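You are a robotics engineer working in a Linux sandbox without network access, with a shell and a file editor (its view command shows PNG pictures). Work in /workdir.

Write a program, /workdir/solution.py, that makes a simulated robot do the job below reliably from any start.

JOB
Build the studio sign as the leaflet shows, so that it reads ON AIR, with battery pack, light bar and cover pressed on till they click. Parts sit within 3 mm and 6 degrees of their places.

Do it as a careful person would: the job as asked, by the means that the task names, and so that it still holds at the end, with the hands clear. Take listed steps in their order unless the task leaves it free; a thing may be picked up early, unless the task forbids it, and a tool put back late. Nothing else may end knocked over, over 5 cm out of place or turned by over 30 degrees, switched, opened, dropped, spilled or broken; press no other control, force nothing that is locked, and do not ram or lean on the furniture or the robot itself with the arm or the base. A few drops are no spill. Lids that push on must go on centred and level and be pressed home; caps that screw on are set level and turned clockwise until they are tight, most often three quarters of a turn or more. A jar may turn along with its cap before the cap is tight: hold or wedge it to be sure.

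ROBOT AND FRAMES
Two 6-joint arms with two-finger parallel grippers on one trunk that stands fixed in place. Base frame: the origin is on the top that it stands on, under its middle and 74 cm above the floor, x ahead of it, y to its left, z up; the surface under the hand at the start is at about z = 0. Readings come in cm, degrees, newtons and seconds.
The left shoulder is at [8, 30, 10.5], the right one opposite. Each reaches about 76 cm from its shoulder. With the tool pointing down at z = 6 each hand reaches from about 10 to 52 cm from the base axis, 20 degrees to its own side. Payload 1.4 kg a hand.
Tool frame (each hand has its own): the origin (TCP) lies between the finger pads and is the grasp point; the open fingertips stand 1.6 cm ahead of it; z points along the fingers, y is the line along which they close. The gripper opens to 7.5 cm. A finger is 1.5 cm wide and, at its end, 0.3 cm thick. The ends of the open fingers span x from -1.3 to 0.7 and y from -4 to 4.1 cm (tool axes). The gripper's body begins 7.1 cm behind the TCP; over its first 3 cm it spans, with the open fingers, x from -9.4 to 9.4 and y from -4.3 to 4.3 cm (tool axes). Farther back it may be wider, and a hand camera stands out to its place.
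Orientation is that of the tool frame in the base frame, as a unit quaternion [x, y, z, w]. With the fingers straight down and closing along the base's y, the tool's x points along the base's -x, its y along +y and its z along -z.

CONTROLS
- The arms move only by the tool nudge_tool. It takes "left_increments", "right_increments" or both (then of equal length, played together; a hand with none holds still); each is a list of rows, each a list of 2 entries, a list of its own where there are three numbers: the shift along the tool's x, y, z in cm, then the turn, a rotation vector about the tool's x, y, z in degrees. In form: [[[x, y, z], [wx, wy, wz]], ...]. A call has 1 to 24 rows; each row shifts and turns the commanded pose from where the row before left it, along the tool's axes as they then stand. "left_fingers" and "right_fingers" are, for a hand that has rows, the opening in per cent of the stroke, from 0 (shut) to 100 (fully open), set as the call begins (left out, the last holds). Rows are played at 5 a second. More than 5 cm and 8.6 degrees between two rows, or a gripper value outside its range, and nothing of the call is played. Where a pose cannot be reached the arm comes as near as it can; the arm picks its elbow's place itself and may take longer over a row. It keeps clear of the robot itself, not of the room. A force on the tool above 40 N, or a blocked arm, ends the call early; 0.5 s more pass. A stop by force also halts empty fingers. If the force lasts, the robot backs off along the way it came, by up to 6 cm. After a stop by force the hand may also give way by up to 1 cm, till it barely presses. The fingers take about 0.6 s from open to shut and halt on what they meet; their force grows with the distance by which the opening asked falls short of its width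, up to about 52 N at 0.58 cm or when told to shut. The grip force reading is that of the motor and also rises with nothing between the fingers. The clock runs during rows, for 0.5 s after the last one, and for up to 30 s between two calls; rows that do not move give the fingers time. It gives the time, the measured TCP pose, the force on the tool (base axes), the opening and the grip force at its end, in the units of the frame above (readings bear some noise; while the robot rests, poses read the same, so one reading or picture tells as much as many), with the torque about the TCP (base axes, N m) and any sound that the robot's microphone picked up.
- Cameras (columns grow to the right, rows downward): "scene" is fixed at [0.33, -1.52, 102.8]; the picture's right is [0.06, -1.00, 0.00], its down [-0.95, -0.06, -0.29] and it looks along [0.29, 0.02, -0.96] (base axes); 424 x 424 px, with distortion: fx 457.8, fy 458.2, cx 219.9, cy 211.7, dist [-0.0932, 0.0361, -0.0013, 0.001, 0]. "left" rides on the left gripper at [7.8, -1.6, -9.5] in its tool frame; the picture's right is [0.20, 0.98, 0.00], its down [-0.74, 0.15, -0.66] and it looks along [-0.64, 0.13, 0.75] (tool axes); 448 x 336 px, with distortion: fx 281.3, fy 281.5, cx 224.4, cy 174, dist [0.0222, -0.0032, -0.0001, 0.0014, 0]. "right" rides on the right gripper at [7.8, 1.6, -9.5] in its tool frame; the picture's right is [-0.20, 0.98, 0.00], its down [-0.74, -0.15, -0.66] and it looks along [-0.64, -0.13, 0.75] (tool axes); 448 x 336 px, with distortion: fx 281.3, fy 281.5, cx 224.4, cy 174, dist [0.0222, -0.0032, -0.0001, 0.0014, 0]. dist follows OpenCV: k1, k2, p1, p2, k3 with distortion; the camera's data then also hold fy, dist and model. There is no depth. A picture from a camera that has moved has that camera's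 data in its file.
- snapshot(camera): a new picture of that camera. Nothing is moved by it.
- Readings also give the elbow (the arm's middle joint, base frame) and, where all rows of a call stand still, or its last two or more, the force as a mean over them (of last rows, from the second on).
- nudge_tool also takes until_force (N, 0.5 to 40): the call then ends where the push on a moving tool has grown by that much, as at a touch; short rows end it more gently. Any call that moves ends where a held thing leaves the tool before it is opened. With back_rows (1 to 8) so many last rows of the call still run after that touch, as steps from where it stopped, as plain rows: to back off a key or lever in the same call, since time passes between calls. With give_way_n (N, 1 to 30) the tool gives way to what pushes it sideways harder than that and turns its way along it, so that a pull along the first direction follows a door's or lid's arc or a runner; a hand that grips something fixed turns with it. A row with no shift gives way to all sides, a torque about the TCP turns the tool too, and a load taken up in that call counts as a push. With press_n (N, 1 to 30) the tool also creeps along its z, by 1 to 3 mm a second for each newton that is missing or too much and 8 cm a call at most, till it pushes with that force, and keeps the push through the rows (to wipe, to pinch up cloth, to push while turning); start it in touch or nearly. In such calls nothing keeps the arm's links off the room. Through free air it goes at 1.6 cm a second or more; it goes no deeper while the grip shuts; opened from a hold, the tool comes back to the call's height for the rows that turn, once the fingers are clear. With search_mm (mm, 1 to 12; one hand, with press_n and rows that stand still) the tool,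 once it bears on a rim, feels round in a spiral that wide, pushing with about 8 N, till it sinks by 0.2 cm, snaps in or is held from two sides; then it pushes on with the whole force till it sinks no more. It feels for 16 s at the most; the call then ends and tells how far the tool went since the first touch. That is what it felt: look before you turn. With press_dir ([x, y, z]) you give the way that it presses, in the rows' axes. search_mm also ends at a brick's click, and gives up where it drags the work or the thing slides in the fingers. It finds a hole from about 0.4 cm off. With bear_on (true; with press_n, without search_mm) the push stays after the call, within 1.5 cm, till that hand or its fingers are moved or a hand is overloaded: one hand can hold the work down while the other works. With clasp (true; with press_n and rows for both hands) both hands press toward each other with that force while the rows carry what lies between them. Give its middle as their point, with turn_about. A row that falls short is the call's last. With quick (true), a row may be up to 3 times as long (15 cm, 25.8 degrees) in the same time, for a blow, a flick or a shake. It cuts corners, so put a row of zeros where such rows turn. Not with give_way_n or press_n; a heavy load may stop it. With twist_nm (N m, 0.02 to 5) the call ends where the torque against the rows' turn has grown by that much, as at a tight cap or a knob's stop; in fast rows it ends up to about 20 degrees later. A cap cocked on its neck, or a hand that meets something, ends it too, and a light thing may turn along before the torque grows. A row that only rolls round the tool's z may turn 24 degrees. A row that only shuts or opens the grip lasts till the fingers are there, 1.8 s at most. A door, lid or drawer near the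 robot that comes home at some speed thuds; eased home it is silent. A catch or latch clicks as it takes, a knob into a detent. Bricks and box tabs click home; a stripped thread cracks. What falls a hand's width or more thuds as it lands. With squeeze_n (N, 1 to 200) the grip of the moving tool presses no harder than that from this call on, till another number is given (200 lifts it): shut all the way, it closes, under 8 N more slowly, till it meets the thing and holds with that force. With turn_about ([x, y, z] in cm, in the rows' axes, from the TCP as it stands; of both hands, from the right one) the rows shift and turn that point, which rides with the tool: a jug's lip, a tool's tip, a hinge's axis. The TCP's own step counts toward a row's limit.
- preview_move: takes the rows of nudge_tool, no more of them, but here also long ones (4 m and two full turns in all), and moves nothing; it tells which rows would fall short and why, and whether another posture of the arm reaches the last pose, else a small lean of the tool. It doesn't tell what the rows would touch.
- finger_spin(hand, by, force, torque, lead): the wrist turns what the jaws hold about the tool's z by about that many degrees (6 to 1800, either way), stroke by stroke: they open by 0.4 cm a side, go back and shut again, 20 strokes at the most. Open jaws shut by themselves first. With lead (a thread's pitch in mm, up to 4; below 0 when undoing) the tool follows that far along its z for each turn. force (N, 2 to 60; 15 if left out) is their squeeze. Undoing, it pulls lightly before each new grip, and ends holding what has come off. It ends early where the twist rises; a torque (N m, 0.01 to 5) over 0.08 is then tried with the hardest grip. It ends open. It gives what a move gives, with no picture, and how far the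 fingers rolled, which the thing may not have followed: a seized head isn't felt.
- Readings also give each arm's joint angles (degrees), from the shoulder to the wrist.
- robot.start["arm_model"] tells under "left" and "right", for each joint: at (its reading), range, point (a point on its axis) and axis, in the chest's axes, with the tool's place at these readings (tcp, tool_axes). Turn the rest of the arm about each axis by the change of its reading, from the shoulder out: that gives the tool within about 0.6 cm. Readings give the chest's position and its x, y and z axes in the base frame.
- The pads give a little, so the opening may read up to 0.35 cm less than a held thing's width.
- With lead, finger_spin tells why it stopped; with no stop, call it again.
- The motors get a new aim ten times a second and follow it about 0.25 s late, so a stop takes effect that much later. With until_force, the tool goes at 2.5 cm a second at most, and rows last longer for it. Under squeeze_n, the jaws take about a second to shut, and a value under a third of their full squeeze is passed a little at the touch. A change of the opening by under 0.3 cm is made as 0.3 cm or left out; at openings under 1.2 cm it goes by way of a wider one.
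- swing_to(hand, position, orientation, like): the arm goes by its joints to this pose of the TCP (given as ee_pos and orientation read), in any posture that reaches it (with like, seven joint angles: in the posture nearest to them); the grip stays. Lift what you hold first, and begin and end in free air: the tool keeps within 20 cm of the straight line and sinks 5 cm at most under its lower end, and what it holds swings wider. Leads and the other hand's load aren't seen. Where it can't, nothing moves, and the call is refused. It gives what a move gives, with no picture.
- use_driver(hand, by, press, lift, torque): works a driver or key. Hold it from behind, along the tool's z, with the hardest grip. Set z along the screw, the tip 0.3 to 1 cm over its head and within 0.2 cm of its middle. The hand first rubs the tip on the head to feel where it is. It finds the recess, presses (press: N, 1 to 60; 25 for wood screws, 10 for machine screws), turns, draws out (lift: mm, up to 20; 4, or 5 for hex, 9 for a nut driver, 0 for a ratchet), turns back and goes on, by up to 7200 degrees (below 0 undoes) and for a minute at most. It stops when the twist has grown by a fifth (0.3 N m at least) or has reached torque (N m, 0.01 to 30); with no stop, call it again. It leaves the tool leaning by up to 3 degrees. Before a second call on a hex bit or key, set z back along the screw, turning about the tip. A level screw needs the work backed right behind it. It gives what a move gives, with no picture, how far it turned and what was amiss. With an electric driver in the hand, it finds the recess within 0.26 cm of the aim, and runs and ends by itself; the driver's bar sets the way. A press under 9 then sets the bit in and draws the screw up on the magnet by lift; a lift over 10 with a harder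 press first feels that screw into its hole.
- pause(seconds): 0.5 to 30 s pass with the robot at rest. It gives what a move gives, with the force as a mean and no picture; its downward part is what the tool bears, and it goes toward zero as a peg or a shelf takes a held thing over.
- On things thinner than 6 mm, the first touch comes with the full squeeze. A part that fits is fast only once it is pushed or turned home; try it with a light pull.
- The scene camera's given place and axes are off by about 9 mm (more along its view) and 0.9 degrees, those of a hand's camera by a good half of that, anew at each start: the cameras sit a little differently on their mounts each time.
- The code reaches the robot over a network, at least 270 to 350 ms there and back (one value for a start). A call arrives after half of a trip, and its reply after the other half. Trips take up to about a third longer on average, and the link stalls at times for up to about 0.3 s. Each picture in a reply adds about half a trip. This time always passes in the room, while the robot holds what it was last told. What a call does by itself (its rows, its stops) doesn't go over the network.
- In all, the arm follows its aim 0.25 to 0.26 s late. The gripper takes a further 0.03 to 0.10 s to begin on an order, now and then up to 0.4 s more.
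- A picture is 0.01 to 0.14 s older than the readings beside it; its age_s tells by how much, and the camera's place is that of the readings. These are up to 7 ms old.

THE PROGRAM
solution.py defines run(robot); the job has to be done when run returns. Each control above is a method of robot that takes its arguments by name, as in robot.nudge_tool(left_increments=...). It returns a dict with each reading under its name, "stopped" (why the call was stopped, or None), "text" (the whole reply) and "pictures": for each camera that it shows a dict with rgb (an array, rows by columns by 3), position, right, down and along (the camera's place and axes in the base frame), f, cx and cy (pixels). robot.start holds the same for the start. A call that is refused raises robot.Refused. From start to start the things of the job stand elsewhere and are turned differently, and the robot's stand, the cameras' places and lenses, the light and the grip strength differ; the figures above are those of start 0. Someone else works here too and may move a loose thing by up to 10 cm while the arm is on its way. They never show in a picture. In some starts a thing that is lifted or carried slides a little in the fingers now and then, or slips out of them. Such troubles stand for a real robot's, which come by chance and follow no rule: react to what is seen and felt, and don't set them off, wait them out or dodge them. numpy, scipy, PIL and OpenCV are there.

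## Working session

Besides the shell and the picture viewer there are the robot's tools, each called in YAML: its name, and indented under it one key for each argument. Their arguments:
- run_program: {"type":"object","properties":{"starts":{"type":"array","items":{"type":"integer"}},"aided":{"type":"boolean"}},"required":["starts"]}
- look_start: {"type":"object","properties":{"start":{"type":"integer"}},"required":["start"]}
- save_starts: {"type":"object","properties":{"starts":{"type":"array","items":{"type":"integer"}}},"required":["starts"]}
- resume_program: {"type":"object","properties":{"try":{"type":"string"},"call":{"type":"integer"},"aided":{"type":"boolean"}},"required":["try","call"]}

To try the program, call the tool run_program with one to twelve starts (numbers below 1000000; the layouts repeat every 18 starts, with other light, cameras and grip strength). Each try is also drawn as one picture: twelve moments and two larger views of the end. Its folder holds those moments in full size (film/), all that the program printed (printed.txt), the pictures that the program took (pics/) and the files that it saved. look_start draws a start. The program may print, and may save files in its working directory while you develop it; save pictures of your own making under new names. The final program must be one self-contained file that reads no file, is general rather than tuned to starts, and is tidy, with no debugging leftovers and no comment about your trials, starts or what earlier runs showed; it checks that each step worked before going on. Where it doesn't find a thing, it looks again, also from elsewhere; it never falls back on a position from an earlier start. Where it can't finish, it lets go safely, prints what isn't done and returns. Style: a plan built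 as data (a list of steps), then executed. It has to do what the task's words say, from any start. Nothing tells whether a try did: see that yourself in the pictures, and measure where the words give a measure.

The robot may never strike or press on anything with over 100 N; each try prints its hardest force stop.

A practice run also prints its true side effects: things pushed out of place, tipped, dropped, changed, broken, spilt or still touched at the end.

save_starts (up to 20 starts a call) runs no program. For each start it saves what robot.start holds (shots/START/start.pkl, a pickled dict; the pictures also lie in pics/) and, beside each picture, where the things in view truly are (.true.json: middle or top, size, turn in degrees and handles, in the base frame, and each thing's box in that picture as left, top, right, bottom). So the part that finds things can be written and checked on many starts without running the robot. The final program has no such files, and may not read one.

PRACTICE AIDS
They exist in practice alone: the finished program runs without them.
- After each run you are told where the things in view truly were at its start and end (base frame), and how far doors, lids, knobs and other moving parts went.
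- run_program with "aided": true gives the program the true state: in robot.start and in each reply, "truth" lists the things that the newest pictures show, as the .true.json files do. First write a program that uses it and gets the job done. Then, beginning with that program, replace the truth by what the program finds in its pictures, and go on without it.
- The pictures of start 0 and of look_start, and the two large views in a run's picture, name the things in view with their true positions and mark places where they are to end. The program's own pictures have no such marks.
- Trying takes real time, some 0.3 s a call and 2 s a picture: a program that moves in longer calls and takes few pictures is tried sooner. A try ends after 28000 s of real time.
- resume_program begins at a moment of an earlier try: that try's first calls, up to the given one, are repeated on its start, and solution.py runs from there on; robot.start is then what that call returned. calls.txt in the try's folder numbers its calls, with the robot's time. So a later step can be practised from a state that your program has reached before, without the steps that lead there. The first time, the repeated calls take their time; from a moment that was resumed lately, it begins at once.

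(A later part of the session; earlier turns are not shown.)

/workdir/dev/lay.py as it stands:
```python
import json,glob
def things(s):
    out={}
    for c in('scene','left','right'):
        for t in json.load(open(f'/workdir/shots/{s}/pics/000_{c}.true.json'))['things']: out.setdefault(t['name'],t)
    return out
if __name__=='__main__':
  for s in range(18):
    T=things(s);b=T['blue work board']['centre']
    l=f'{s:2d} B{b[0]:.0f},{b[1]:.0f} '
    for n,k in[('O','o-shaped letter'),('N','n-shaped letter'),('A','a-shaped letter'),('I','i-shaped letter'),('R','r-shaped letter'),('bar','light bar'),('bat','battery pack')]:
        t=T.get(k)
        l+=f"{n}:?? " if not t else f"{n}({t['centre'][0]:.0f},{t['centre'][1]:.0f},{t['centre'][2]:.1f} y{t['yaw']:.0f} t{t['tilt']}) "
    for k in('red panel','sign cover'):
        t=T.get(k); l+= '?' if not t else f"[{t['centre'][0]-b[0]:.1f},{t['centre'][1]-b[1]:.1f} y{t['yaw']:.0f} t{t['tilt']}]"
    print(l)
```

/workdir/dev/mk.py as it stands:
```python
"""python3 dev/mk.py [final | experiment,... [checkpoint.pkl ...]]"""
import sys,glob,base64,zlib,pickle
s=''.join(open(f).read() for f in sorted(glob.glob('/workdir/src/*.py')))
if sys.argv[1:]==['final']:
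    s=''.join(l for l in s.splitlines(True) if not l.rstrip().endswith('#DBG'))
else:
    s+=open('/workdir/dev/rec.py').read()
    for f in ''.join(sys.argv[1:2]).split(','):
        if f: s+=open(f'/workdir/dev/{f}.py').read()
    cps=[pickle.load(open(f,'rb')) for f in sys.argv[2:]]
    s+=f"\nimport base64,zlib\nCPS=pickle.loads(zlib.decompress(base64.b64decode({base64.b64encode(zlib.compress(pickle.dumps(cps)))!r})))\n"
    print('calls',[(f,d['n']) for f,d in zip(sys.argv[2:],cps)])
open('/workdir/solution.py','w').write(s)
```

```bash
cd /workdir && export OMP_NUM_THREADS=1 OPENBLAS_NUM_THREADS=1 && python3 dev/mk.py && (python3 dev/mock.py 0 1 2 3 4 5 6 7 8 > /tmp/mock_a.txt 2>&1 & python3 dev/mock.py 9 10 11 12 13 14 15 16 17 > /tmp/mock_b.txt 2>&1; wait); tail -n 30 /tmp/mock_a.txt /tmp/mock_b.txt | cut -c1-220
```

```text
calls []
==> /tmp/mock_a.txt <==
start 0 t 577 calls 195 pics 53 cpu 20 |pac rsea3 s1 |bar lhan14 lhan12 s6 |O lsea3 s2 |N lsea3 s1 |R lset9 lset8 rsea3 s2 |I lhan15 lhan8 s1 |A lhan15 lhan7 s1 |pan rsea4 s3 |cov rsea3 s2 
start 1 t 499 calls 172 pics 51 cpu 21 |pac rsea3 s1 |bar lsea8 s6 |O lsea3 s2 |N lhan17 lhan11 rhan13 s1 |R lhan10 lhan8 s2 |I lsea3 s2 |A lsea6 s2 |pan rsea4 s3 |cov rsea3 s2 
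start 2 t 547 calls 192 pics 53 cpu 22 |pac rsea3 s2 |bar lhan13 lhan11 s6 |O lset10 lset8 lsea3 s2 |N lsea2 s1 |R lset9 lset8 rsea3 s2 |I lhan9 lhan8 s1 |A lsea3 s2 |pan rsea4 s3 |cov rsea3 s2 
start 3 t 522 calls 176 pics 51 cpu 19 |pac rsea2 s1 |bar lhan14 lhan12 s6 |O lsea3 s2 |N lsea5 s1 |R lhan20 lhan10 s2 |I lhan9 lhan7 s1 |A lsea3 s2 |pan rsea4 s3 |cov rsea3 s2 
start 4 t 601 calls 208 pics 54 cpu 24 |pac rsea2 s1 |bar rhan14 rhan12 s6 |O lhan16 lhan10 s3 |N lset10 lset8 lsea3 s2 |R rset9 rset8 rsea3 s2 |I lsea6 s3 |A lset8 lset7 rsea2 s1 |pan rsea4 s3 |cov rsea4 s3 
start 5 t 473 calls 160 pics 47 cpu 20 |pac lsea3 s2 |bar rsea9 s6 |O rsea4 s3 |N lsea5 s2 |R lset9 lset8 rsea3 s2 |I lsea4 s2 |A lsea3 s2 |pan rsea4 s3 |cov rsea3 s2 
start 6 t 473 calls 166 pics 49 cpu 20 |pac rsea3 s1 |bar lhan16 lhan12 s6 |O rsea4 s3 |N rsea4 s2 |R rsea4 s2 |I rsea4 s2 |A rset10 rset8 rsea3 s2 |pan rsea11 s11 |cov rsea5 s3 
start 7 t 588 calls 199 pics 53 cpu 22 |pac rsea3 s2 |bar lhan14 lhan12 s6 |O lsea4 s3 |N lset9 lset8 lsea3 s1 |R lset9 lset8 rsea3 s2 |I lsea3 s2 |A lhan15 lhan7 s1 |pan rsea4 s3 |cov rsea3 s2 
start 8 t 543 calls 190 pics 53 cpu 22 |pac rsea3 s1 |bar rhan18 rhan16 s10 |O rsea5 s3 |N lsea4 s3 |R lset10 lset8 rsea3 s2 |I rset11 rset9 rsea3 s2 |A lset9 lset8 rsea3 s2 |pan rsea11 s11 |cov rsea5 s3 

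==> /tmp/mock_b.txt <==
start 9 t 497 calls 171 pics 51 cpu 19 |pac rsea2 s1 |bar lhan14 lhan12 s6 |O lsea3 s2 |N lsea2 s1 |R lhan17 lhan7 s2 |I lsea3 s2 |A lhan15 lhan7 s1 |pan rsea4 s3 |cov rsea3 s2 
start 10 t 591 calls 200 pics 53 cpu 25 |pac rsea3 s2 |bar lhan14 lhan12 s6 |O lsea4 s3 |N lsea2 s1 |R lset10 lset8 rsea3 s2 |I lsea8 s7 |A lhan12 lhan10 rset8 rsea2 s1 |pan rsea4 s3 |cov rsea3 s2 
start 11 t 527 calls 183 pics 51 cpu 21 |pac rsea2 s1 |bar rhan17 rhan16 s10 |O rset10 rset9 rsea4 s3 |N lsea5 s3 |R rsea4 s2 |I rset10 rset9 rsea3 s2 |A rsea3 s2 |pan rsea11 s11 |cov rsea5 s3 
start 12 t 570 calls 193 pics 53 cpu 22 |pac rset9 rset7 lsea2 s1 |bar lhan15 lhan12 s6 |O lsea3 s2 |N lhan16 lhan9 s2 |R lset10 lset8 rsea3 s2 |I lsea3 s2 |A lsea4 s2 |pan rsea5 s4 |cov rsea3 s2 
start 13 t 471 calls 158 pics 47 cpu 19 |pac |bar rhan14 rhan12 s6 |O lsea3 s2 |N lsea3 s1 |R lset9 lset8 rsea3 s2 |I lsea3 s2 |A lsea4 s2 |pan rsea4 s3 |cov rsea3 s2 
start 14 t 594 calls 199 pics 55 cpu 23 |pac rsea2 s1 |bar lhan14 lhan12 s6 |O rhan11 rhan8 s2 |N lhan17 lhan9 s2 |R lset10 lset8 rsea3 s2 |I lhan13 lhan10 s4 |A lsea4 s2 |pan rsea4 s2 |cov rsea3 s2 
start 15 t 537 calls 183 pics 52 cpu 20 |pac rsea2 s1 |bar rhan14 rhan12 s6 |O lsea3 s2 |N lhan13 lhan9 s2 |R lset10 lset8 rsea3 s2 |I lsea3 s2 |A lhan9 lhan7 s1 |pan rsea4 s2 |cov rsea3 s2 
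start 16 t 470 calls 163 pics 48 cpu 20 |pac rsea2 s1 |bar lhan14 lhan12 s6 |O lset11 lset8 lsea3 s2 |N lset9 lset8 lsea3 s1 |R |I lsea3 s2 |A lsea4 s2 |pan rsea4 s3 |cov rsea3 s2 
start 17 t 513 calls 178 pics 50 cpu 21 |pac lsea3 s2 |bar lhan13 lhan11 s6 |O lsea4 s2 |N lset9 lset8 lsea3 s1 |R lset10 lset8 rsea3 s2 |I lsea4 s2 |A lsea3 s2 |pan rsea4 s2 |cov rsea3 s2 
```

```bash
cd /workdir && cat src/n_job.py src/m_seat.py
```

```text
# ---------------------------------------------------------------- the job

LETTERS = ["letter " + name for name in "ONRIA"]
LEAFLET_ORDER = ["battery pack", "light bar", *LETTERS, "red panel", "cover"]
PLAN = [
    *[("wake", side + " arm") for side in SIDE],
    ("survey", "work board"),
    *[("calibrate", side + " arm") for side in SIDE],
    *[("find", name) for name in LEAFLET_ORDER],
    ("fit", "battery pack"),
    ("latch", "battery pack"),
    ("fit", "light bar"),
    ("latch", "light bar"),
    *[("fit", name) for name in LETTERS],
    *[("check", name) for name in LETTERS],
    ("fit", "red panel"),
    ("fit", "cover"),
    ("latch", "cover"),
    *[("park", side + " arm") for side in SIDE],
]
TRIES = {"wake": 5, "survey": 5, "calibrate": 4, "find": 2, "fit": 12, "latch": 5, "check": 5, "park": 4}
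MAY_FAIL = ("find", "latch", "check", "park")
RAISED = [np.array([0.0, 12, 70, 84, 90, 0]), np.array([0.0, -20, 96, 80, 90, 0])]
BEARINGS = ((-60, 34, 0), (10, 28, 8), (-25, 30, -4), (40, 30, 4), (-90, 28, 8))


class Job:
    """The steps of the plan. Each raises Trouble unless it has seen to it that it is done, and may be run again."""

    def __init__(self, robot):
        self.world = World(robot, [battery_pack(), light_bar(), *map(letter, LETTER_Y), red_panel(), sign_cover()])
        self.eyes, self.planner = Eyes(robot, self.world), Planner(self.world)
        self.finder = Finder(self.world, self.eyes)
        self.hands = Hands(self.world, self.eyes, self.finder, self.planner)
        self.fitter = Fitter(self.world, self.hands)
        self.things = {**self.world.parts, **{side + " arm": arm for side, arm in self.world.arms.items()}}

    def wake(self, arm):
        """Raises the arm out of the picture and finds how its camera sits."""
        if np.abs(arm.q - FOLDED).max() > 20:
            self.world.go_along(arm, [arm.q, *RAISED, FOLDED])
        if self.eyes.calibrate_mount(arm) < 0.55:
            self.world.go_along(arm, [arm.q, arm.q + (3, 0, 0, -4, 0, 0)])
            raise Trouble(f"the {arm.side} camera does not show the fingers clearly")

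    def survey(self, _):
        """Finds the board and the leaflet. The panel and the cover will first be looked for in their holders."""
        for arm in self.world.arms.values():
            if self.world.failures or self.eyes.hidden_by(arm, FOLDED) > self.eyes.hidden_by(arm, STRETCHED) + 0.15:
                arm.rest = STRETCHED
            if not arm.is_parked():
                self.world.go_along(arm, [arm.q, arm.rest])
        self.finder.find_leaflet(self.eyes.find_site())
        self.world.parts["red panel"].pose = PANEL_CLIPS @ pose(rot(X, -3), (0, -0.22, 0))
        self.world.parts["cover"].pose = COVER_RESTS

    def calibrate(self, arm):
        """Looks at the plinth from several sides until the arm's true place is known."""
        side, good = SIDE[arm.side], 0
        for bearing, distance, aside in BEARINGS:
            along = rot(Z, bearing * side) @ rot(Y, 55) @ X
            points = lattice((-11, -2), (-10, 10), [PLINTH_TOP]) + side * aside * Y
            if self.eyes.go_to_see([arm], points, distance, lambda sight: 8 * (1 - sight @ along)):
                good += self.eyes.look(arm).fit > 0.55
            if good == 2:
                return
        raise Trouble(f"the {arm.side} camera does not show the board clearly")

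    def find(self, part):
        self.finder.locate(part)

    def fit(self, part):
        """Brings the part to its place. A click shows that it is home; parts without a catch are looked at."""
        if not (part.seated or part.clicked or self.world.holder(part)):
            if self.world.failures:
                part.doubt = None
            self.finder.review()
            self.finder.locate(part)
        if not (part.seated or part.is_home()):
            self.fitter.seat(*self.hands.bring(part))
            if not part.clicked:
                self.finder.confirm(part)
            if not part.is_home():
                raise Trouble(f"the {part.name} is not in its place")
        part.pose, part.seated = part.seats[0], True

    def latch(self, part):
        """Presses a part that has not clicked yet."""
        if self.world.failures and not part.clicked:
            self.check(part)
        if not part.clicked:
            self.fitter.poke(part)

    def check(self, part):
        """Looks again at a part that is in, and fits it anew if it has been pushed out since."""
        if part.seated:
            part.seated = False
            self.finder.confirm(part)
        self.fit(part)

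    def park(self, arm):
        self.world.travel(arm, arm.rest)

    def clear_hands(self):
        """Puts down what a hand still holds and takes the hands away."""
        for arm in self.world.arms.values():
                if arm.part is not None:
                    self.hands.put_aside(arm)
                self.park(arm)

    def carry_out(self, action, name):
        """Tries a step until it is done, and tells whether it is."""
        for failures in range(TRIES[action]):
            self.world.think_again(failures)
            try:
                print('==', action, name, clock(self))  #DBG
                getattr(self, action)(self.things.get(name))
                return True
            except Exception as trouble:
                print(f"{action} {name}: {trouble}")
                if not isinstance(trouble, Trouble): print(traceback.format_exc())  #DBG
        self.clear_hands()
        return False


def run(robot):
    job = Job(robot)
    for action, name in PLAN:
        if not job.carry_out(action, name) and action not in MAY_FAIL:
            break
    undone = [f"the {part.name} {'has not clicked' if part.seated else 'is not in place'}"
              for part in map(job.world.parts.get, LEAFLET_ORDER) if not part.seated or part.clicks and not part.clicked]
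    print("Not done: " + ", ".join(undone) if undone else "The sign is built.")


# ---------------------------------------------------------------- fitting the parts into the sign

HOVER, ENTERED, CAPTURE, FLEX = 0.5, 0.6, 0.12, 0.017
DIPS, ENTRIES = 8, 3
PRESSES, POKES = (15, 21, 26), (20, 27, 33)
REACHES = (0.25, 0.3, 0.35, 0.4, 0.45, 0.5, 0.55, 0.6)
ZIGZAG = [reach * (-1) ** k * Y for k, reach in enumerate(REACHES)]
STAR = [reach * rot(Z, 153 * k) @ Y for k, reach in enumerate(np.repeat(REACHES[:5], 2))]


def wiggle(force):
    """A push straight down that sways round a little, to help a part down its lead-in."""
    return [-Z * force * 0.6] + [force * (0.3 * rot(Z, turn) @ X - Z) for turn in range(0, 576, 72)] + [-Z * force]


def captured(landings, holes, blur):
    return 1 / (1 + np.exp(np.minimum(30, (cdist(landings, holes, "chebyshev") - CAPTURE) / blur)))


class Opening:
    """The opening for a held part. Both ends of the part's underside are given as offsets from its rim, the first end first."""

    def __init__(self, arm, seat, end):
        self.arm, half = arm, arm.part.shape.high[0]
        self.turn = np.eye(4) if end > 0 else HALF_TURN
        self.rim = shift(0, 0, arm.part.depth) @ seat @ self.turn
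        self.marks = np.array([(half, 0, 0), (-half, 0, 0)])

    def point(self, end):
        return apply(self.arm.hold @ self.turn, self.marks[end])

    def ends(self):
        return apply(inv(self.rim) @ self.arm.pose() @ self.arm.hold @ self.turn, self.marks) - self.marks

    def tool(self, ends):
        first, second = self.marks + ends
        along = unit(first - second)
        across = unit(np.cross(Z, along))
        place = pose(np.column_stack([along, across, np.cross(along, across)]), (first + second) / 2)
        return self.arm.tool_for(self.rim @ place @ self.turn)

    def sinks(self):
        """Tells whether a short part has gone in; one that stands in the lead-in is helped by a push."""
        depth = -self.ends()[:, 2].mean()
        for force, least in ((5, -1), (10, -0.08), (16, 0.18)):
            if least < depth < 0.45 and not self.arm.part.clicked:
                self.arm.push(self.arm.hold[:3, 3], wiggle(force))
                depth = -self.ends()[:, 2].mean() - FLEX * force
                print('       push', force, '%.2f' % depth)  #DBG
        return depth > 0.35 or self.arm.part.clicked

    def dip(self):
        """Dips a short part onto the rim, each time where the opening is now most likely to be, until it goes in."""
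        holes = lattice(*[np.arange(-0.6, 0.61, 0.06)] * 2, [0])
        chances, correction = np.exp(-0.5 * (holes ** 2).sum(1) / 0.16 ** 2), np.zeros(3)
        for _ in range(DIPS):
            aim = holes[(captured(holes, holes, 0.05) @ chances).argmax()]
            self.arm.slide(*[self.tool(aim + correction + h * Z) for h in (1.0, 0.7, -0.65)], step=0.3, touching=True)
            landing = self.ends().mean(0) * (1, 1, 0)
            print('     dip', aim[:2], self.ends().ravel())  #DBG
            if self.sinks():
                return np.abs(self.ends().mean(0)[:2]).max() < 0.7
            chances *= 1 - 0.7 * captured([landing], holes, 0.03)[0]
            correction = np.clip(correction - 0.6 * (landing - aim), -0.5, 0.5)
            self.arm.relax()
        return False

    def rub(self, hover, end, strokes, holding=(0, 0, 0)):
        """Bears on the rim with one end of a long part and rubs about until it sinks in; gives how deep it is then.

        Meanwhile the first end can be kept where it is by a holding force.
        """
        arm, point = self.arm, self.point(end)
        give = arm.give(point)
        against_drift = np.clip(np.linalg.solve(give[:2, :2], give[:2, 2]), -0.25, 0.25) * (not end)
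        weight, steady = arm.bias_for(point, [*against_drift, -1]), arm.bias_for(self.point(0), self.rim[:3, :3] @ holding)
        most = min(5, 2 / give[2, 2], (40 if arm.part.tall else 28) / np.linalg.norm(arm.pose()[:2, :3] @ point))
        force, windup, trim, searched = min(3, most, 0.75 / give[2, 2]), 0.4, np.zeros((2, 3)), (strokes is STAR, 1, 0)
        aim = hover - np.outer((not end, 1), Z) * (hover[end, 2] + 0.1)
        arm.slide(self.tool(hover), step=0.25, touching=True)
        print('     hover', self.ends().ravel())  #DBG
        arm.slide(self.tool(hover), start=self.tool(hover), bias=steady)
        arm.slide(self.tool(aim), start=self.tool(hover), step=0.2, bias=steady)
        print('     touch', self.ends().ravel())  #DBG
        arm.slide(self.tool(aim), start=self.tool(aim), bias=steady + weight * force)
        for stroke in [*strokes, None]:
            depth, miss = -self.ends()[end, 2], self.ends() - aim
            print('     rub', end, self.ends().ravel(), 'w %.2f F %.1f' % (windup, force), trim.ravel())  #DBG
            if abs(miss[end, 1]) > 0.95 or end and miss[0, 0] > 0.55:
                return -math.inf
            if depth > min(ENTERED, 0.55 * arm.part.depth) or stroke is None:
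                return depth if abs(miss[end, 1]) < 0.6 else -math.inf
            if end:
                trim[:, 2] = np.maximum(-1, trim[:, 2] - 0.7 * np.maximum(0, miss[:, 2] - 0.3))
            elif strokes is ZIGZAG:
                trim[:, 0] = np.clip(trim[0, 0] - 0.5 * miss[0, 0], -0.5, 0.3)
            way = unit((stroke - miss[end]) * searched + 0.01 * stroke)
            goal, force = aim + trim, min(most, 1.2 * force)
            goal[end] += stroke + windup * way - max(0, depth) * Z
            arm.slide(self.tool(goal), step=0.22, bias=steady + weight * force)
            short = (stroke - (self.ends() - aim)[end]) * searched
            windup = np.clip(windup + 0.5 * short @ way, 0, 1.3)
            trim[end] += 0.5 * short


class Fitter:
    """Brings a held part into its opening and presses it home."""

    def __init__(self, world, hands):
        self.world, self.hands = world, hands

    def height(self, arm, seat):
        """How far the highest corner of the held part's underside is above its seat."""
        return apply(arm.pose() @ arm.hold, underside(arm.part))[:, 2].max() - seat[2, 3]

    def enter(self, arm, seat, watcher):
        """Brings the part a little way into its opening: a short part at once, a long one end by end."""
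        part = arm.part
        in_slot = part.long and not part.on_pins
        first = np.outer((HOVER, HOVER + 1.5 * part.long + 0.9 * part.tall), Z) - in_slot * (0.35 - 0.2 * part.tall) * X
        opening = max((Opening(arm, seat, end) for end in (1, -1)),
                      key=lambda o: min(4, leeway(arm.joints(o.tool(first)))) - np.linalg.norm(o.point(0)) / 10
                      - 10 * part.tall * arm.give(o.point(0))[2, 2])
        arm.slide(opening.tool(first + 0.5 * Z), step=0.5)
        self.hands.check_hold(arm, 0.15, watcher)
        if not part.long:
            return opening.dip()
        if opening.rub(first, 0, ZIGZAG if in_slot else STAR) < 0.4:
            return False
        found = opening.ends()[0] * (part.on_pins, 1, 0) + 0.1 * in_slot * X
        second = found + np.outer((-min(1.2, 0.8 * part.depth), HOVER + 0.2), Z)
        if part.tall:
            return opening.rub(second, 1, ZIGZAG, 2 * X) > 0.4
        return opening.rub(second, 1, ZIGZAG, in_slot * X - 1.3 * Z) > 0.1

    def lower(self, arm, seat):
        """Runs a tall part down between its rails; tells whether it got to the bottom."""
        for level in (5.5, 3, 1.5, -0.3):
            arm.slide(arm.tool_for(shift(0, 0, level) @ seat), step=0.45, touching=True)
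            print('   lower', level, '%.2f' % self.height(arm, seat))  #DBG
            if self.height(arm, seat) > max(level, 0) + 1.2:
                return False
        return True

    def press(self, arm, point, forces):
        """Presses down with a point (tool frame), harder each time, until there is a click."""
        for force in forces:
            if not arm.pressed.clicked:
                arm.push(point, [-Z * force * share for share in (0.7, 0.9, 1, 1)])
                print('   press', force, arm.pressed.clicked, apply(arm.pose(), point), arm.reply[arm.side + '_force'])  #DBG
                if arm.hitch:
                    break
        arm.relax()

    def press_home(self, arm, seat, watcher):
        """Presses the held part down; tells whether it clicked or is seen to stand at the bottom of its opening."""
        part = arm.part
        if part.clicks:
            self.press(arm, arm.hold[:3, 3], PRESSES)
        else:
            for force in (5, 9):
                arm.push(arm.hold[:3, 3], wiggle(force))
                print('   seat push', force, '%.2f' % self.height(arm, seat))  #DBG
                if arm.hitch or self.height(arm, seat) < 0.2:
                    break
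            arm.relax()
        if not (part.clicked or part.tall):
            self.hands.check_hold(arm, 0.25, watcher)
            print('   height %.2f' % self.height(arm, seat), 'apart %.2f' % part.apart(arm.pose() @ arm.hold, seat), off_truth(part, seat))  #DBG
        return part.clicked or (self.height(arm, seat) < 0.55 + 0.2 * part.tall
                                and (part.long or part.apart(arm.pose() @ arm.hold, seat) < 1.2))

    def insert(self, arm, seat, watcher):
        """One go at putting the held part in; tells whether it may be let go."""
        part = arm.part
        try:
            entered = self.enter(arm, seat, watcher) or part.clicked
            print('  entered', entered, arm.reply['t'], off_truth(arm.part, seat))  #DBG
            return entered and (not part.tall or self.lower(arm, seat)) and self.press_home(arm, seat, watcher)
        except Trouble as trouble:
            print('  in insert:', trouble)  #DBG
            if arm.part is None and not part.clicked:
                raise trouble
            arm.part = part
            return part.clicked

    def seat(self, arm, seat):
        """Seats the held part and lets go of it. One that will not go in is lifted clear, and its grasp falls from favour."""
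        part, watcher = arm.part, None
        self.world.travel(arm, arm.joints(arm.tool_for(shift(0, 0, part.depth + 2.5) @ seat)))
        arm.pressed = part
        for attempt in range(ENTRIES):
            if watcher is None and (attempt or part.needs_watching):
                watcher = self.hands.watcher(arm, seat)
            if not self.hands.check_hold(arm, 0.25, watcher):
                if attempt == 0:
                    continue
                if not part.tall:
                    self.hands.put_aside(arm)
                    raise Trouble(f"the {part.name} was not held as planned")
            nearly_home = arm.joints(arm.tool_for(shift(0, 0, 0.3) @ seat))
            if self.world.room(arm, nearly_home[None], arm.opening, [PLINTH] + HOLDERS)[0] < 0:
                raise Trouble(f"the {part.name} sits too deep in the {arm.side} hand")
            if self.insert(arm, seat, watcher):
                self.hands.let_go(arm)
                part.pose = seat
                return
            arm.slide(arm.tool_for(shift(0, 0, part.depth + 1.8 - self.height(arm, seat)) @ arm.pose() @ arm.hold), step=0.4)
        arm.grasp.cost += 7 * (not part.tall)
        raise Trouble(f"the {part.name} did not go into its place")

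    def poke(self, part):
        """Presses a part that stands on its catch with the shut fingertips until it clicks."""
        planner, seat = self.hands.planner, part.seats[0]
        option = cheapest(planner.picks(part, seat, part.pokes, [PickStyle(0, 0, 0, 0)]))
        if option is None:
            raise Trouble(f"no hand can press on the {part.name}")
        arm, tools = option.arm, planner.ways_in(part, option.grasp, shift(0, 0, 0.2) @ seat)
        option.grasp.cost += 2
        self.hands.open_at(option, part, seat, 0)
        arm.slide(tools[2])
        self.hands.eyes.look(arm)
        arm.slide(tools[1], step=0.35)
        arm.settle(tools[1], FINGERTIP[None], 0.15, 2)
        arm.pressed = part
        arm.slide(shift(0, 0, -0.2) @ tools[0], step=0.25, touching=True)
        print('  poke', arm.side, option.grasp.T[:3, 2], off_truth(part, seat))  #DBG
        self.press(arm, apply(inv(option.grasp.T), part.shape.high[2] * Z), POKES)
        arm.slide(tools[-1])
        if not part.clicked:
            raise Trouble(f"the {part.name} did not click")
```

```bash
cd /workdir && cat src/l_skills.py src/i_eyes.py
```

```text
# ---------------------------------------------------------------- handling the parts

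TIPS = np.array([(-0.15, -1, 1.6), (-0.15, 1, 1.6), (0, 0, -1.0)])
IN_OTHER_HAND = [(np.diag([slack] * 3 + [1 + slack] * 3) ** 2, lead) for slack, lead in ((0.2, 0), (0.32, 0.03), (0.55, 0.13))]
TRANSFERS, HOLD_SEEN = 6, 0.41


def underside(part):
    return part.shape.corners[::2]


class Hands:
    """Picks parts up, passes them on and puts them down."""

    def __init__(self, world, eyes, finder, planner):
        self.world, self.eyes, self.finder, self.planner = world, eyes, finder, planner

    def held(self, arm):
        """The present hold as an option for the planner."""
        grasp = copy.copy(arm.grasp)
        grasp.T = inv(arm.hold)
        return Option(0, arm, grasp)

    def watcher(self, arm, place):
        """Takes the other hand to where it sees the held part come down on a place; None if it cannot get there."""
        part = arm.part
        keep_clear = [b for h in (0, part.depth + 3) for b in arm.boxes(arm.joints(arm.tool_for(shift(0, 0, h) @ place)))]
        low = apply(shift(0, 0, part.depth + 0.5) @ place, underside(part))
        points = np.vstack([low, (low + low.mean(0)) / 2, low + (0, 0, part.shape.high[2] / 2)])
        return self.eyes.go_to_see([self.world.other(arm)], points, 26 if part.long else 20,
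                                   lambda sight: 10 * (np.abs(sight @ place[:3, 1]) - 0.7) ** 2 + 10 * (sight[:, 2] + 0.55) ** 2,
                                   [part], keep_clear)

    def check_hold(self, arm, slack, watcher=None):
        """Looks how the part sits in the hand; tells whether it is clearly seen there. A long slide needs good evidence."""
        part, views = arm.part, [self.eyes.look(eye) for eye in (arm, watcher) if eye]
        if part.tall and not watcher:
            views.append(self.eyes.scene())
        h0 = arm.hold  #DBG
        hold, fit = self.eyes.measure_held(arm, views, slack)
        for more, lead, least in ((0.25, 0.03, 0), (0.65, 0.2, 0.58)):
            wider = self.eyes.measure_held(arm, views, slack + more)
            if wider[1] > max(least, fit + lead):
                print('  narrow %.2f wide %.2f' % (fit, wider[1]), more)  #DBG
                hold, fit = wider
        if fit > HOLD_SEEN:
            arm.hold = hold
        print('  hold', ' '.join('%.2f' % v.fit for v in views), 'fit %.2f' % fit, untwist(arm.hold @ inv(h0), h0[:3, 3]), off_truth(part, arm.pose() @ arm.hold))  #DBG
        if part.lamps is not None and fit > 0.45:
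            lit = glow(views[0], part, arm.pose() @ arm.hold, self.eyes.occluders([part]))
            print('  glow', lit)  #DBG
            if lit < -0.8:
                arm.hold, arm.grasp = arm.hold @ part.upside_down, copy.copy(arm.grasp)
                arm.grasp.T = part.upside_down @ arm.grasp.T
                raise Trouble(f"the {part.name} is held the wrong way up")
        return fit > HOLD_SEEN

    def grip(self, part, option, sight):
        """Lines the open hand up with the part as sight finds it in a view, closes in and shuts the fingers on it."""
        arm, grasp = option.arm, option.grasp
        for _ in range(3):
            place = sight(self.eyes.look(arm))
            tools = self.planner.ways_in(part, grasp, place, option.lean)
            if np.linalg.norm((apply(inv(tools[-1]) @ arm.pose(), FINGERTIP) - FINGERTIP)[:2]) < 0.35:
                break
            arm.slide(tools[-1])
        for goal, step in ((tools[1], 0.7), (tools[0], 0.35)):
            arm.slide(goal, step=step)
            if (inv(goal) @ arm.pose())[2, 3] < -0.8:
                arm.relax()
                arm.slide(tools[-1])
                raise Trouble(f"something is in the way of the {arm.side} hand")
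        arm.settle(tools[0], TIPS, 0.15, 2)
        arm.fingers(0)
        print('  closed', grasp.width, arm.opening, untwist(inv(grasp.T) @ inv(place) @ arm.pose(), FINGERTIP))  #DBG
        if not max(-0.45, -0.6 * grasp.width) < arm.opening - grasp.width < 0.2:
            arm.fingers(min(STROKE, max(arm.opening, grasp.width) + RELEASE_GAP))
            arm.slide(tools[-1])
            raise Trouble(f"the fingers missed the {part.name}")
        arm.part, arm.grasp, arm.hold = part, grasp, grasp.between_pads(inv(arm.pose()) @ place)

    def open_at(self, option, part, place, opening, make_way=2):
        """Takes a hand to where its approach to a part begins."""
        arm = option.arm
        if opening < arm.opening:
            arm.fingers(opening)
        self.world.travel(arm, arm.joints(self.planner.ways_in(part, option.grasp, place, option.lean)[-1]), make_way)
        if opening > arm.opening + 0.2:
            arm.fingers(opening)

    def take(self, part, place, option, opening, sight, make_way):
        """Goes to the part and grips it. A grasp that fails falls from favour."""
        try:
            self.open_at(option, part, place, opening, make_way)
            self.grip(part, option, sight)
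        except Trouble:
            option.grasp.cost += 1.2
            raise
        finally:
            part.doubt = None

    def pick_up(self, part, option):
        self.take(part, part.pose, option, option.opening, lambda view: self.finder.sight(part, view), 2)
        option.arm.slide(shift(0, 0, LIFT) @ option.arm.pose(), step=0.5)

    def let_go(self, arm):
        part, grasp = arm.part, self.held(arm).grasp
        part.pose, part.doubt, arm.part = arm.pose() @ arm.hold, LEVEL + PROPPED / 4, None
        arm.fingers(min(STROKE, grasp.width + RELEASE_GAP))
        arm.slide(arm.pose() @ shift(0, 0, -stand_off(part, grasp)), step=0.5)

    def set_down(self, arm, place):
        part = arm.part
        self.world.travel(arm, arm.joints(arm.tool_for(shift(0, 0, LIFT) @ place)))
        self.check_hold(arm, 0.25)
        arm.slide(arm.tool_for(shift(0, 0, 0.8) @ place))
        arm.slide(arm.tool_for(shift(0, 0, -0.2) @ place), step=0.2, touching=True)
        print('  down', untwist(arm.pose() @ arm.hold @ inv(place), place[:3, 3]))  #DBG
        self.let_go(arm)
        part.pose = place

    def put_aside(self, arm):
        """Sets the held part down wherever there is room for it."""
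        part, grasp = arm.part, self.held(arm).grasp
        self.planner.survey()
        obstacles = self.world.obstacles([part])
        places = self.planner.spots(part, min(ATTITUDES, key=lambda R: R[2] @ grasp.T[:3, 2]))
        strains = self.planner.strain(arm, (places @ grasp.T)[:, None])
        for place in places[np.argsort(strains)[:60]]:
            if np.isfinite(self.planner.put(arm, part, grasp, place, LIFT, obstacles)):
                return self.set_down(arm, place)
        raise Trouble(f"there is no room to put the {part.name} down")

    def hand_over(self, giver, place, option):
        part, sightings = giver.part, []

        def sight(view):
            expected = sightings[-1] if sightings else giver.pose() @ giver.hold
            fits = [(*self.eyes.fit_part(part, expected, [view], doubt), lead) for doubt, lead in IN_OTHER_HAND]
            seen, fit, _ = max(fits, key=lambda found: found[1] - found[2])
            print('  hand-over %.2f fit %.2f' % (view.fit, fit), untwist(seen @ inv(expected), apply(seen, part.middle)), off_truth(part, seen))  #DBG
            if fit > 0.45:
                sightings.append(seen)
            if not sightings:
                raise Trouble(f"the {part.name} is not clearly seen in the {giver.side} hand")
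            return sightings[-1]

        self.world.travel(giver, giver.joints(giver.tool_for(place)))
        self.check_hold(giver, 0.25)
        self.take(part, giver.pose() @ giver.hold, option, min(STROKE, option.grasp.width + APPROACH_GAP), sight, 0)
        self.let_go(giver)

    def bring(self, part):
        """Takes the part, by as many transfers as it needs, into a hand that can seat it; gives that hand and the seat."""
        for _ in range(TRANSFERS):
            if not self.world.holder(part):
                picks = self.planner.picks(part, part.pose, part.grasps)
                move = self.planner.next_move(part, picks)
                print(' pick', move.arm.side, move.move, round(move.cost, 1), move.grasp.width, move.grasp.T[:3, 2], move.arm.reply['t'])  #DBG
                self.pick_up(part, next(pick for pick in picks if (pick.arm, pick.grasp) == (move.arm, move.grasp)))
            arm = self.world.holder(part)
            move = self.planner.next_move(part, [self.held(arm)] + [Option(15, arm, arm.grasp)] * part.tall)
            print(' move', arm.side, move.move, round(move.cost, 1), arm.grasp.T[:3, 2], arm.reply['t'])  #DBG
            if move.move == "seat":
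                return arm, move.seat
            if move.move == "set down":
                self.set_down(arm, move.place)
            else:
                self.hand_over(arm, move.place, move.taker)
        raise Trouble(f"the {part.name} could not be brought to its place")


# ---------------------------------------------------------------- looking

def corners(obstacle):
    T, half = obstacle
    return apply(T, lattice(*[(-h, h) for h in half]))


def ramp(values, no, yes):
    return np.clip(2 * (values - no) / (yes - no) - 1, -1, 1)


def tints(rgb):
    """Warmth, greenness and lightness, on a log scale."""
    r, g, b = np.moveaxis(np.log(rgb + 4), -1, 0)
    return np.stack([r - b, g - (r + b) / 2, (r + g + b) / 3], -1)


def find_board(view):
    """The pose, in the frame of the view, of the board: in any light the coolest large thing. None if it is not seen.

    Much of it may be hidden, so other colours count for little against it.
    """
    xs, ys = np.arange(-5, 80, 0.5), np.arange(-85, 85, 0.5)
    pixels = view.project(lattice(xs, ys, [BOARD_TOP])).reshape(len(xs), len(ys), 2)
    (warm, green, _), shown = np.moveaxis(view.lookup(tints(view.rgb), pixels), -1, 0), view.lookup(view.free, pixels)
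    blue = np.minimum(ramp(warm - np.percentile(warm[shown], 6), 0.36, 0.16), ramp(green, -0.2, -0.1))
    top_view = (np.maximum(blue, -0.25) * shown).astype(np.float32)
    best = (1000, None)
    for turn in range(-20, 21, 2):
        local = lattice(np.arange(-22, 22.1, 0.5), np.arange(-42, 42.1, 0.5), [0]) @ rot(Z, turn)
        beyond = (np.abs(local[:, :2]) - BOARD_HALF).max(1)
        plinth = (np.abs(local[:, :2] - (PLINTH_X, 0)) < PLINTH_HALF).all(1)
        template = np.where(plinth, -1, np.where(beyond < 0, 1, -1.0 * (beyond < 3))).reshape(89, 169)
        match = cv2.matchTemplate(top_view, template.astype(np.float32), cv2.TM_CCORR)
        i, j = np.unravel_index(match.argmax(), match.shape)
        if match[i, j] > best[0]:
            best = (match[i, j], pose(rot(Z, turn), (xs[i] + 22, ys[j] + 42, 0)))
    return best[1]


def unhidden(view, points, others):
    """Which of the points the view shows, with the others (shape, pose) in the way."""
    return view.sees(points) & ~np.any([shape.hides(T, points, view.T[:3, 3]) for shape, T in others], 0)


def ripple(view, part, T, others):
    """How much yellower than half a lamp's pitch to either side the points of the lamp face are, and which of them show.

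    There are eight rows of points to a pitch. The first and the last lie where the next lamp would, beyond the ends.
    """
    face = apply(T, part.lamps)
    pixels, shown = view.project(face), unhidden(view, face.reshape(-1, 3), others).reshape(face.shape[:2])
    yellow, pitch = tints(view.lookup(view.rgb, pixels)) @ (0.75, 0.5, 0), np.linalg.norm(pixels[8:] - pixels[:-8], axis=2)
    shown = shown[:-8] & shown[4:-4] & shown[8:] & (pitch > 5) & (T[:3, 2] @ unit(view.T[:3, 3] - T[:3, 3]) > 0.4)
    return (yellow[4:-4] - np.maximum(yellow[:-8], yellow[8:])) * shown / np.clip(pitch / 14, 0.3, 1), shown


def glow(view, part, T, others):
    """Whether the face that should carry the part's lamps shows them (1), does not (-1) or cannot be seen (0)."""
    if part.lamps is None:
        return 0
    rises, shown = [rows[8:-8] for rows in ripple(view, part, T, others)]
    wave = np.abs(np.exp(0.25j * np.pi * np.arange(len(rises))) @ rises) / np.maximum(shown.sum(0), 16)
    return ramp(wave.max(), 0.025, 0.07) * (shown.sum(0).max() >= 16)


def counted(views, part, T, expected, others):
    """A fitted pose, set right along the light bar, which looks much the same wherever it is slid to.

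    Without its lamps in sight it stays where it was expected. With them it goes to the nearest lamp,
    or to the next if one more shows beyond an end.
    """
    if part.lamps is None:
        return T
    slid = (apply(inv(expected) @ T, part.middle) - part.middle)[0]
    if max(glow(view, part, T, others) for view in views) < 0.5:
        return T @ shift(-slid, 0, 0)
    T = T @ shift(-LAMP_PITCH * round(slid / LAMP_PITCH), 0, 0)
    first, last = np.max([ripple(view, part, T, others)[0][[0, -1], 3:-3].max(1) for view in views], 0)
    print('  ends %.2f %.2f slid %.2f' % (first, last, slid))  #DBG
    return T @ shift(LAMP_PITCH * (int(last > 0.28) - int(first > 0.28)), 0, 0)


def tool_orientations():
    return np.array([rot(Z, turn) @ rot(Y, pitch) @ rot(X, roll) @ DOWN
                     for turn in range(0, 360, 15) for pitch in range(-42, 43, 12) for roll in range(-40, 41, 20)])


ORIENTATIONS = tool_orientations()
SURPRISE = np.diag([0.2, 0.2, 0.2, 0.25, 0.25, 0.25]) ** 2


class Eyes:
    """Takes pictures, ties them to the site and finds places to look from."""

    def __init__(self, robot, world):
        self.robot, self.world = robot, world
        self.scene_pose = None

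    def picture(self, camera):
        return View(self.robot.snapshot(camera=camera)["pictures"][camera], camera)

    def occluders(self, skip=()):
        return [(SITE, np.eye(4))] + [(part.shape, part.pose) for part in self.world.standing(skip)] + [
            (arm.part.shape, arm.pose() @ arm.hold) for arm in self.world.arms.values()
            if arm.part is not None and arm.part not in skip]

    def hide_arms(self, view, grow=2, subject=None):
        """Masks the arms in a view; given the points of a subject, only those links that stand before it."""
        view.free, view.ridge_maps = view.frame, {}
        for arm in self.world.arms.values():
            if arm is not view.arm:
                boxes = arm.boxes()
                hulls = [apply(arm.pose(), hull) for hull in finger_hulls(arm.opening)] + [
                    corners(b) for b in boxes[:4] + boxes[7:] if subject is None or screened([b], subject, view.T[:3, 3]).any()]
                view.free = view.free & ~cover(view, hulls, grow)
        return view

    def hidden_by(self, arm, q):
        """The share of the table before the robot that an arm would hide from the scene camera."""
        table = lattice(np.arange(14, 56, 3), np.arange(-45, 46, 3), [1])
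        return screened(arm.boxes(q), table, np.array(self.robot.start["pictures"]["scene"]["position"])).mean()

    def match_site(self, view, pivot, covariance):
        others = self.occluders()[1:]
        return match_edges(lambda motion: edge_samples([view], SITE, np.eye(4), [(shape, motion @ T) for shape, T in others],
                                                       motion), pivot, covariance)

    def find_site(self):
        """Finds the board in the scene picture, and from it where the robot stands."""
        view = self.hide_arms(self.picture("scene"), 4)
        board = find_board(view)
        if board is None:
            raise Trouble("the work board is not to be seen")
        given = view.T
        view.T = inv(board) @ given
        eye = view.T[:3, 3]
        along_sight = np.append(eye * math.radians(0.7) * np.linalg.norm(eye[:2]) / eye[2], (0, 0, 0))
        spread = np.diag([1, 1, 0.7, 0.7, 0.7, 1.5]) ** 2 + np.outer(along_sight, along_sight)
        motion, _, fit = self.match_site(view, np.zeros(3), spread)
        view.T = inv(motion) @ view.T
        if fit.mean() < 0.3:
            raise Trouble("the work board is not clearly seen")
        self.scene_pose = view.T
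        turn = rot(Z, rotvec(given[:3, :3] @ view.T[:3, :3].T)[2])
        self.world.calibration.stand = inv(pose(turn, (given[:3, 3] - turn @ view.T[:3, 3]) * (1, 1, 0)))
        return view

    def scene(self):
        view = self.picture("scene")
        view.T = self.scene_pose
        return self.hide_arms(view)

    def calibrate_mount(self, arm):
        shots = []
        for opening in (4.5, 2.0, STROKE):
            arm.fingers(opening)
            shots.append((self.picture(arm.side), arm.opening))
        arm.mount, fit = fit_mount(arm.side, shots)
        return fit

    def look(self, arm):
        """A picture of the arm's camera, placed by the edges of the site, which also calibrates the arm."""
        view = self.picture(arm.side)
        arm.note(inverse(arm.side, view.T @ inv(nominal_mount(arm.side))))
        view.arm = arm
        view.T = arm.pose() @ arm.mount
        view.frame = view.frame & ~gripper_mask(view, arm.mount, arm.opening)
        self.register(self.hide_arms(view))
        return view

    def register(self, view):
        """Learns from the site's edges in a view where its arm really is. A poor match calls for a wider search."""
        arm, calibration = view.arm, self.world.calibration
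        pivot, doubt = arm.pose()[:3, 3], calibration.uncertainty(arm.side, arm.q, arm.pose()[:3, 3])
        spread = doubt + SURPRISE
        motion, samples, fit = self.match_site(view, pivot, spread)
        view.fit = 0
        if len(fit) > 250 and fit.mean() < 0.6:
            wider = self.match_site(view, pivot, spread + 25 * SURPRISE)
            if wider[2].mean() > max(0.62, fit.mean() + 0.1):
                motion, samples, fit = wider
                spread = spread + 25 * SURPRISE
                calibration.forget(arm.side)
        if len(fit) < 20 or fit.mean() < (0.45 if np.trace(doubt[:3, :3]) < 1 else 0.62):
            return
        _, points, tangents = samples[0]
        axis = np.abs(tangents).argmax(1)
        sound = np.array([fit[axis == k].sum() > 3 + 0.33 * (axis == k).sum() for k in range(3)])[axis]
        if sound.sum() >= max(15, len(sound) / 2):
            _, H, g, _ = fit_motion([(view, points[sound], tangents[sound])], pivot, spread, (2, 2), motion)
            calibration.learn(arm.side, arm.q, pivot, H, -g)
            view.T, view.fit = arm.pose() @ arm.mount, fit.mean()

    def fit_part(self, part, place, views, covariance):
        """The pose near place that best suits the views, and how well it does (0 to 1)."""
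        others = self.occluders([part])
        views = [self.hide_arms(view, subject=apply(place, part.shape.points)) for view in views]
        motion, _, fit = match_edges(lambda motion: edge_samples(views, part.shape, place, others, motion),
                                     apply(place, part.middle), covariance)
        return counted(views, part, motion @ place, place, others), fit.mean()

    def measure_held(self, arm, views, slack):
        """Where the part sits in the hand, and how well that suits the views; slack is how far (cm) it may have slid."""
        tool, hold = arm.pose(), arm.grasp.between_pads(arm.hold)
        lever = apply(hold, arm.part.middle) - (0, 0, 0.5)
        spread = np.diag([slack, 0.04, slack, 0.5, 1 + 8 * slack, 0.5]) ** 2
        J = np.kron(np.eye(2), tool[:3, :3]) @ np.block([[np.eye(3), np.radians(np.cross(np.eye(3), lever)).T],
                                                         [np.zeros((3, 3)), np.eye(3)]])
        place, fit = self.fit_part(arm.part, tool @ hold, views, J @ spread @ J.T)
        return inv(tool) @ place, fit

    def in_sight(self, eye, points, skip=(), screens=()):
        """The share of the points that nothing known hides from the eye."""
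        hidden = screened(list(screens) + self.world.surroundings, points, eye)
        for shape, T in self.occluders(skip):
            hidden |= shape.hides(T, points, eye)
        return 1 - hidden.mean()

    def vantages(self, arms, points, distance, dislike, skip=(), keep_clear=()):
        """Arms and postures that show the points, the best first; dislike rates lines of sight (unit vectors, n by 3)."""
        target, found = np.mean(points, 0), []
        for arm in arms:
            obstacles = self.world.obstacles() + self.world.rooted(self.world.other(arm)) + grown(keep_clear, self.world.berth())
            costs, postures = [], []
            for scale, column, row in lattice((0.75, 1, 1.25, 1.6, 2.1), (-0.2, 0, 0.2), (-0.18, -0.38)):
                sight = ORIENTATIONS @ arm.mount[:3, :3] @ unit((column, row, 1))
                T = np.tile(np.eye(4), (len(sight), 1, 1))
                T[:, :3, :3] = ORIENTATIONS
                T[:, :3, 3] = target - scale * distance * sight - ORIENTATIONS @ arm.mount[:3, 3]
                q = arm.joints(T)
                usable = (leeway(q) > 3) & (T[:, 2, 3] > ABOVE_LOOSE_THINGS + 1.6)
                local = ((points - T[:, None, :3, 3]) @ ORIENTATIONS - arm.mount[:3, 3]) @ arm.mount[:3, :3]
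                u, v = local[..., 0] / local[..., 2], local[..., 1] / local[..., 2]
                framed = (np.abs(u) < 0.72) & (v > -0.56) & ((v < -0.06) | (np.abs(u) < 0.15) & (v < 0.3))
                cost = (dislike(sight) + 2.5 * abs(math.log(scale)) + 2 * abs(column) + 4 * (1 - framed.mean(1))
                        + np.linalg.norm((q - arm.q) * JOINT_LEVER, axis=1) / 80 + self.world.disfavour(sight) / 2
                        + np.maximum(0, q[:, 0] - 50) * np.maximum(0, -q[:, 1]) / 250)
                costs.append(cost[usable])
                postures.append(q[usable])
            costs, postures = np.concatenate(costs), np.vstack(postures)
            mine = []
            for batch in np.array_split(np.argsort(costs), 1 + len(costs) // 200):
                if not len(batch) or len(mine) >= 12 and costs[batch[0]] > sorted(c for c, _, _ in mine)[4] or len(mine) > 80:
                    break
                centres, radii, T = self.world.balls(arm, postures[batch], STROKE)
                room = self.world.room(arm, postures[batch], STROKE, obstacles)
                for k in np.flatnonzero(((centres[..., 2] - radii).min(1) > ABOVE_LOOSE_THINGS)
                                        & (room > self.world.margin(arm, postures[batch[0]]) + 0.3)):
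                    q = postures[batch[k]]
                    if all(np.abs(q - other).max() > 10 for _, _, other in mine):
                        seen = self.in_sight(apply(T[k], arm.mount[:3, 3]), points, skip, keep_clear)
                        mine.append((costs[batch[k]] + 6 * (1 - seen), arm, q))
            found += mine
        return [(arm, q) for _, arm, q in sorted(found, key=lambda option: option[0])]

    def go_to_see(self, arms, points, distance, dislike, skip=(), keep_clear=()):
        """Takes one of the arms, which must be empty, to where it sees the points well; None if none can get there."""
        tried = []
        for arm, q in self.vantages(arms, points, distance, dislike, skip, keep_clear):
            if len(tried) < 4 and all(other is not arm or np.abs(q - before).max() > 20 for other, before in tried):
                tried.append((arm, q))
                path = self.world.way(arm, q, 0 if keep_clear else 2)
                if path:
                    self.world.go_along(arm, path)
                    if arm.opening < STROKE - 0.4:
                        arm.fingers(STROKE)
                    return arm
        return None
```

```bash
cd /workdir && head -c 3500 runs/050_start337/log.txt; echo; grep -n "battery" dev/mock.py | head; ls runs | tail -3
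```

```text
v-01 == wake left arm call 0 t 0.0 cpu 0
v-01 == wake right arm call 7 t None cpu 1
v-01 == survey work board call 14 t None cpu 1
v-01 == calibrate left arm call 15 t None cpu 2
v001 == calibrate right arm call 19 t None cpu 3
v003 == find battery pack call 24 t None cpu 3
v005    inspect right 0.83 [ 4.18 -2.47  2.  ] | pack up[0. 0. 1.] m19.7 e0.92 c1.00 s1.00 | pack up[-0.01  0.    1.  ] m9.9 e0.55 c0.64 s1.00 f0.79
v005   found battery pack credit 1.00 truth[-0.02  0.1   0.08] y-73 t0
v005 == find light bar call 27 t None cpu 4
v009    inspect right 0.92 [9.74 3.47 1.3 ] | bar up[0.   1.   0.05] m27.4 e0.78 c1.00 s1.00 | bar up[-0.01  0.13 -0.99] m11.8 e0.55 c0.91 s1.00 f0.80
v009   found light bar credit 1.00 truth[ 0.02  0.17 -0.04] y-90 t90
v009 == find letter O call 36 t None cpu 6
v011    inspect right 0.65 [-7.01 34.49  2.24] | N up[ 0. -0. -1.] m8.1 e0.34 c0.52 s0.97 | N up[-0.  0. -1.] m7.7 e0.32 c0.52 s0.97 f0.54
v012    inspect left 0.63 [-9.52 36.87  2.89] | R up[ 0. -0.  1.] m23.0 e0.68 c0.97 s1.00 | N up[0.01 0.   1.  ] m14.9 e0.41 c0.87 s1.00 f0.61
v012   found letter R credit 1.00 truth[-0.03 -0.06 -0.07] y144 t0
v013    inspect left 0.56 [11.04 26.78  2.24] | A up[-0.02  0.01  1.  ] m14.5 e0.75 c1.00 s0.95 | A up[0. 0. 1.] m7.3 e0.36 c0.89 s0.96 f0.43
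v014    inspect left 0.85 [11.02 25.57  3.6 ] | A up[ 0. -0.  1.] m11.9 e0.57 c0.89 s0.99 | A up[-0.    1.   -0.01] m9.0 e0.41 c0.89 s1.00 f0.82
v014   found letter A credit 1.00 truth[ 0.06  0.21 -0.08] y59 t0
v016    inspect left 0.76 [ 0.17 14.34  1.18] | I up[ 0.    1.   -0.01] m-5.4 e0.05 c-1.00 s0.18 | I up[ 0.    1.   -0.01] m-5.6 e0.00 c-1.00 s0.19 f0.89
v019    inspect left 0.70 [ 0.11 14.26  1.18] | A up[ 0.96  0.   -0.26] m-11.2 e0.10 c-0.97 s0.59 | O up[ 1.   -0.   -0.01] m-11.6 e0.09 c-0.96 s0.63 f0.04
v021    inspect left 0.70 [-4.99 22.81  3.48] | O up[-0.    0.01  1.  ] m22.0 e0.74 c1.00 s1.00 | R up[-0.   -0.01  1.  ] m13.2 e0.44 c0.66 s1.00 f0.76
v021   found letter O credit 1.00 truth[-0.03  0.04 -0.02] y38 t0
v021 == find letter N call 63 t None cpu 38
v025    inspect left 0.71 [ 3.68 34.63  3.48] | I up[-0.01 -0.    1.  ] m11.8 e0.62 c1.00 s1.00 | I up[0.06 0.99 0.1 ] m6.1 e0.38 c0.99 s0.98 f0.78
v025   found letter I credit 1.00 truth[-0.02 -0.07 -0.1 ] y-55 t0
v038    inspect left 0.70 [13.39 33.33  3.48] | N up[-0.   -0.01  1.  ] m19.1 e0.73 c1.00 s1.00 | N up[0.   0.01 1.  ] m13.1 e0.51 c0.89 s1.00 f0.75
v038   found letter N credit 1.00 truth[-0.03 -0.08 -0.06] y148 t0
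v038 == find letter R call 93 t None cpu 51
v038 == find letter I call 93 t None cpu 51
v038 == find letter A call 93 t None cpu 51
v038 == find red panel call 93 t None cpu 51
v039    inspect left 0.77 [  0.   -18.3    4.84] | panel up[-0.   -0.06  1.  ] m42.0 e0.76 c0.84 s0.90 | panel up[ 0.09 -0.05  0.99] m33.5 e0.74 c0.80 s0.93 f0.88
v039   found red panel credit 1.00 truth[-0.03  0.1  -0.03] y0 t3
v039 == find cover call 95 t None cpu 52
v040    inspect right 0.97 [  0.   -29.5    1.85] | cover up[0. 0. 1.] m50.5 e0.90 c0.97 s0.87 | cover up[-0.  0.  1.] m21.5 e0.31 c0.95 s0.87 f0.80
v041    inspect right 0.88 [ -0.05 -29.54   1.9 ] | cover up[0. 0. 1.] m59.2 e0.94 c0.98 s0.99 | cover up[ 0.01 -0.01  1.  ] m21.1 e0.19 c0.73 s1.00 f1.00
v041   found cover credit 1.00 truth[ 0.04  0.03 -0.03] y0 t0
v041 == fit battery pack call 100 t None cpu 54
v042  pick right seat 2.2 2.6 [ 0.   -0.26 -0.97] 272.7
v043    sight 0.99 | pack up[-0. -0.  1.] m18.1 e0.92 c1.00 s1.00 [ 0.06  0.
050_start337
050_start338
050_start339
```

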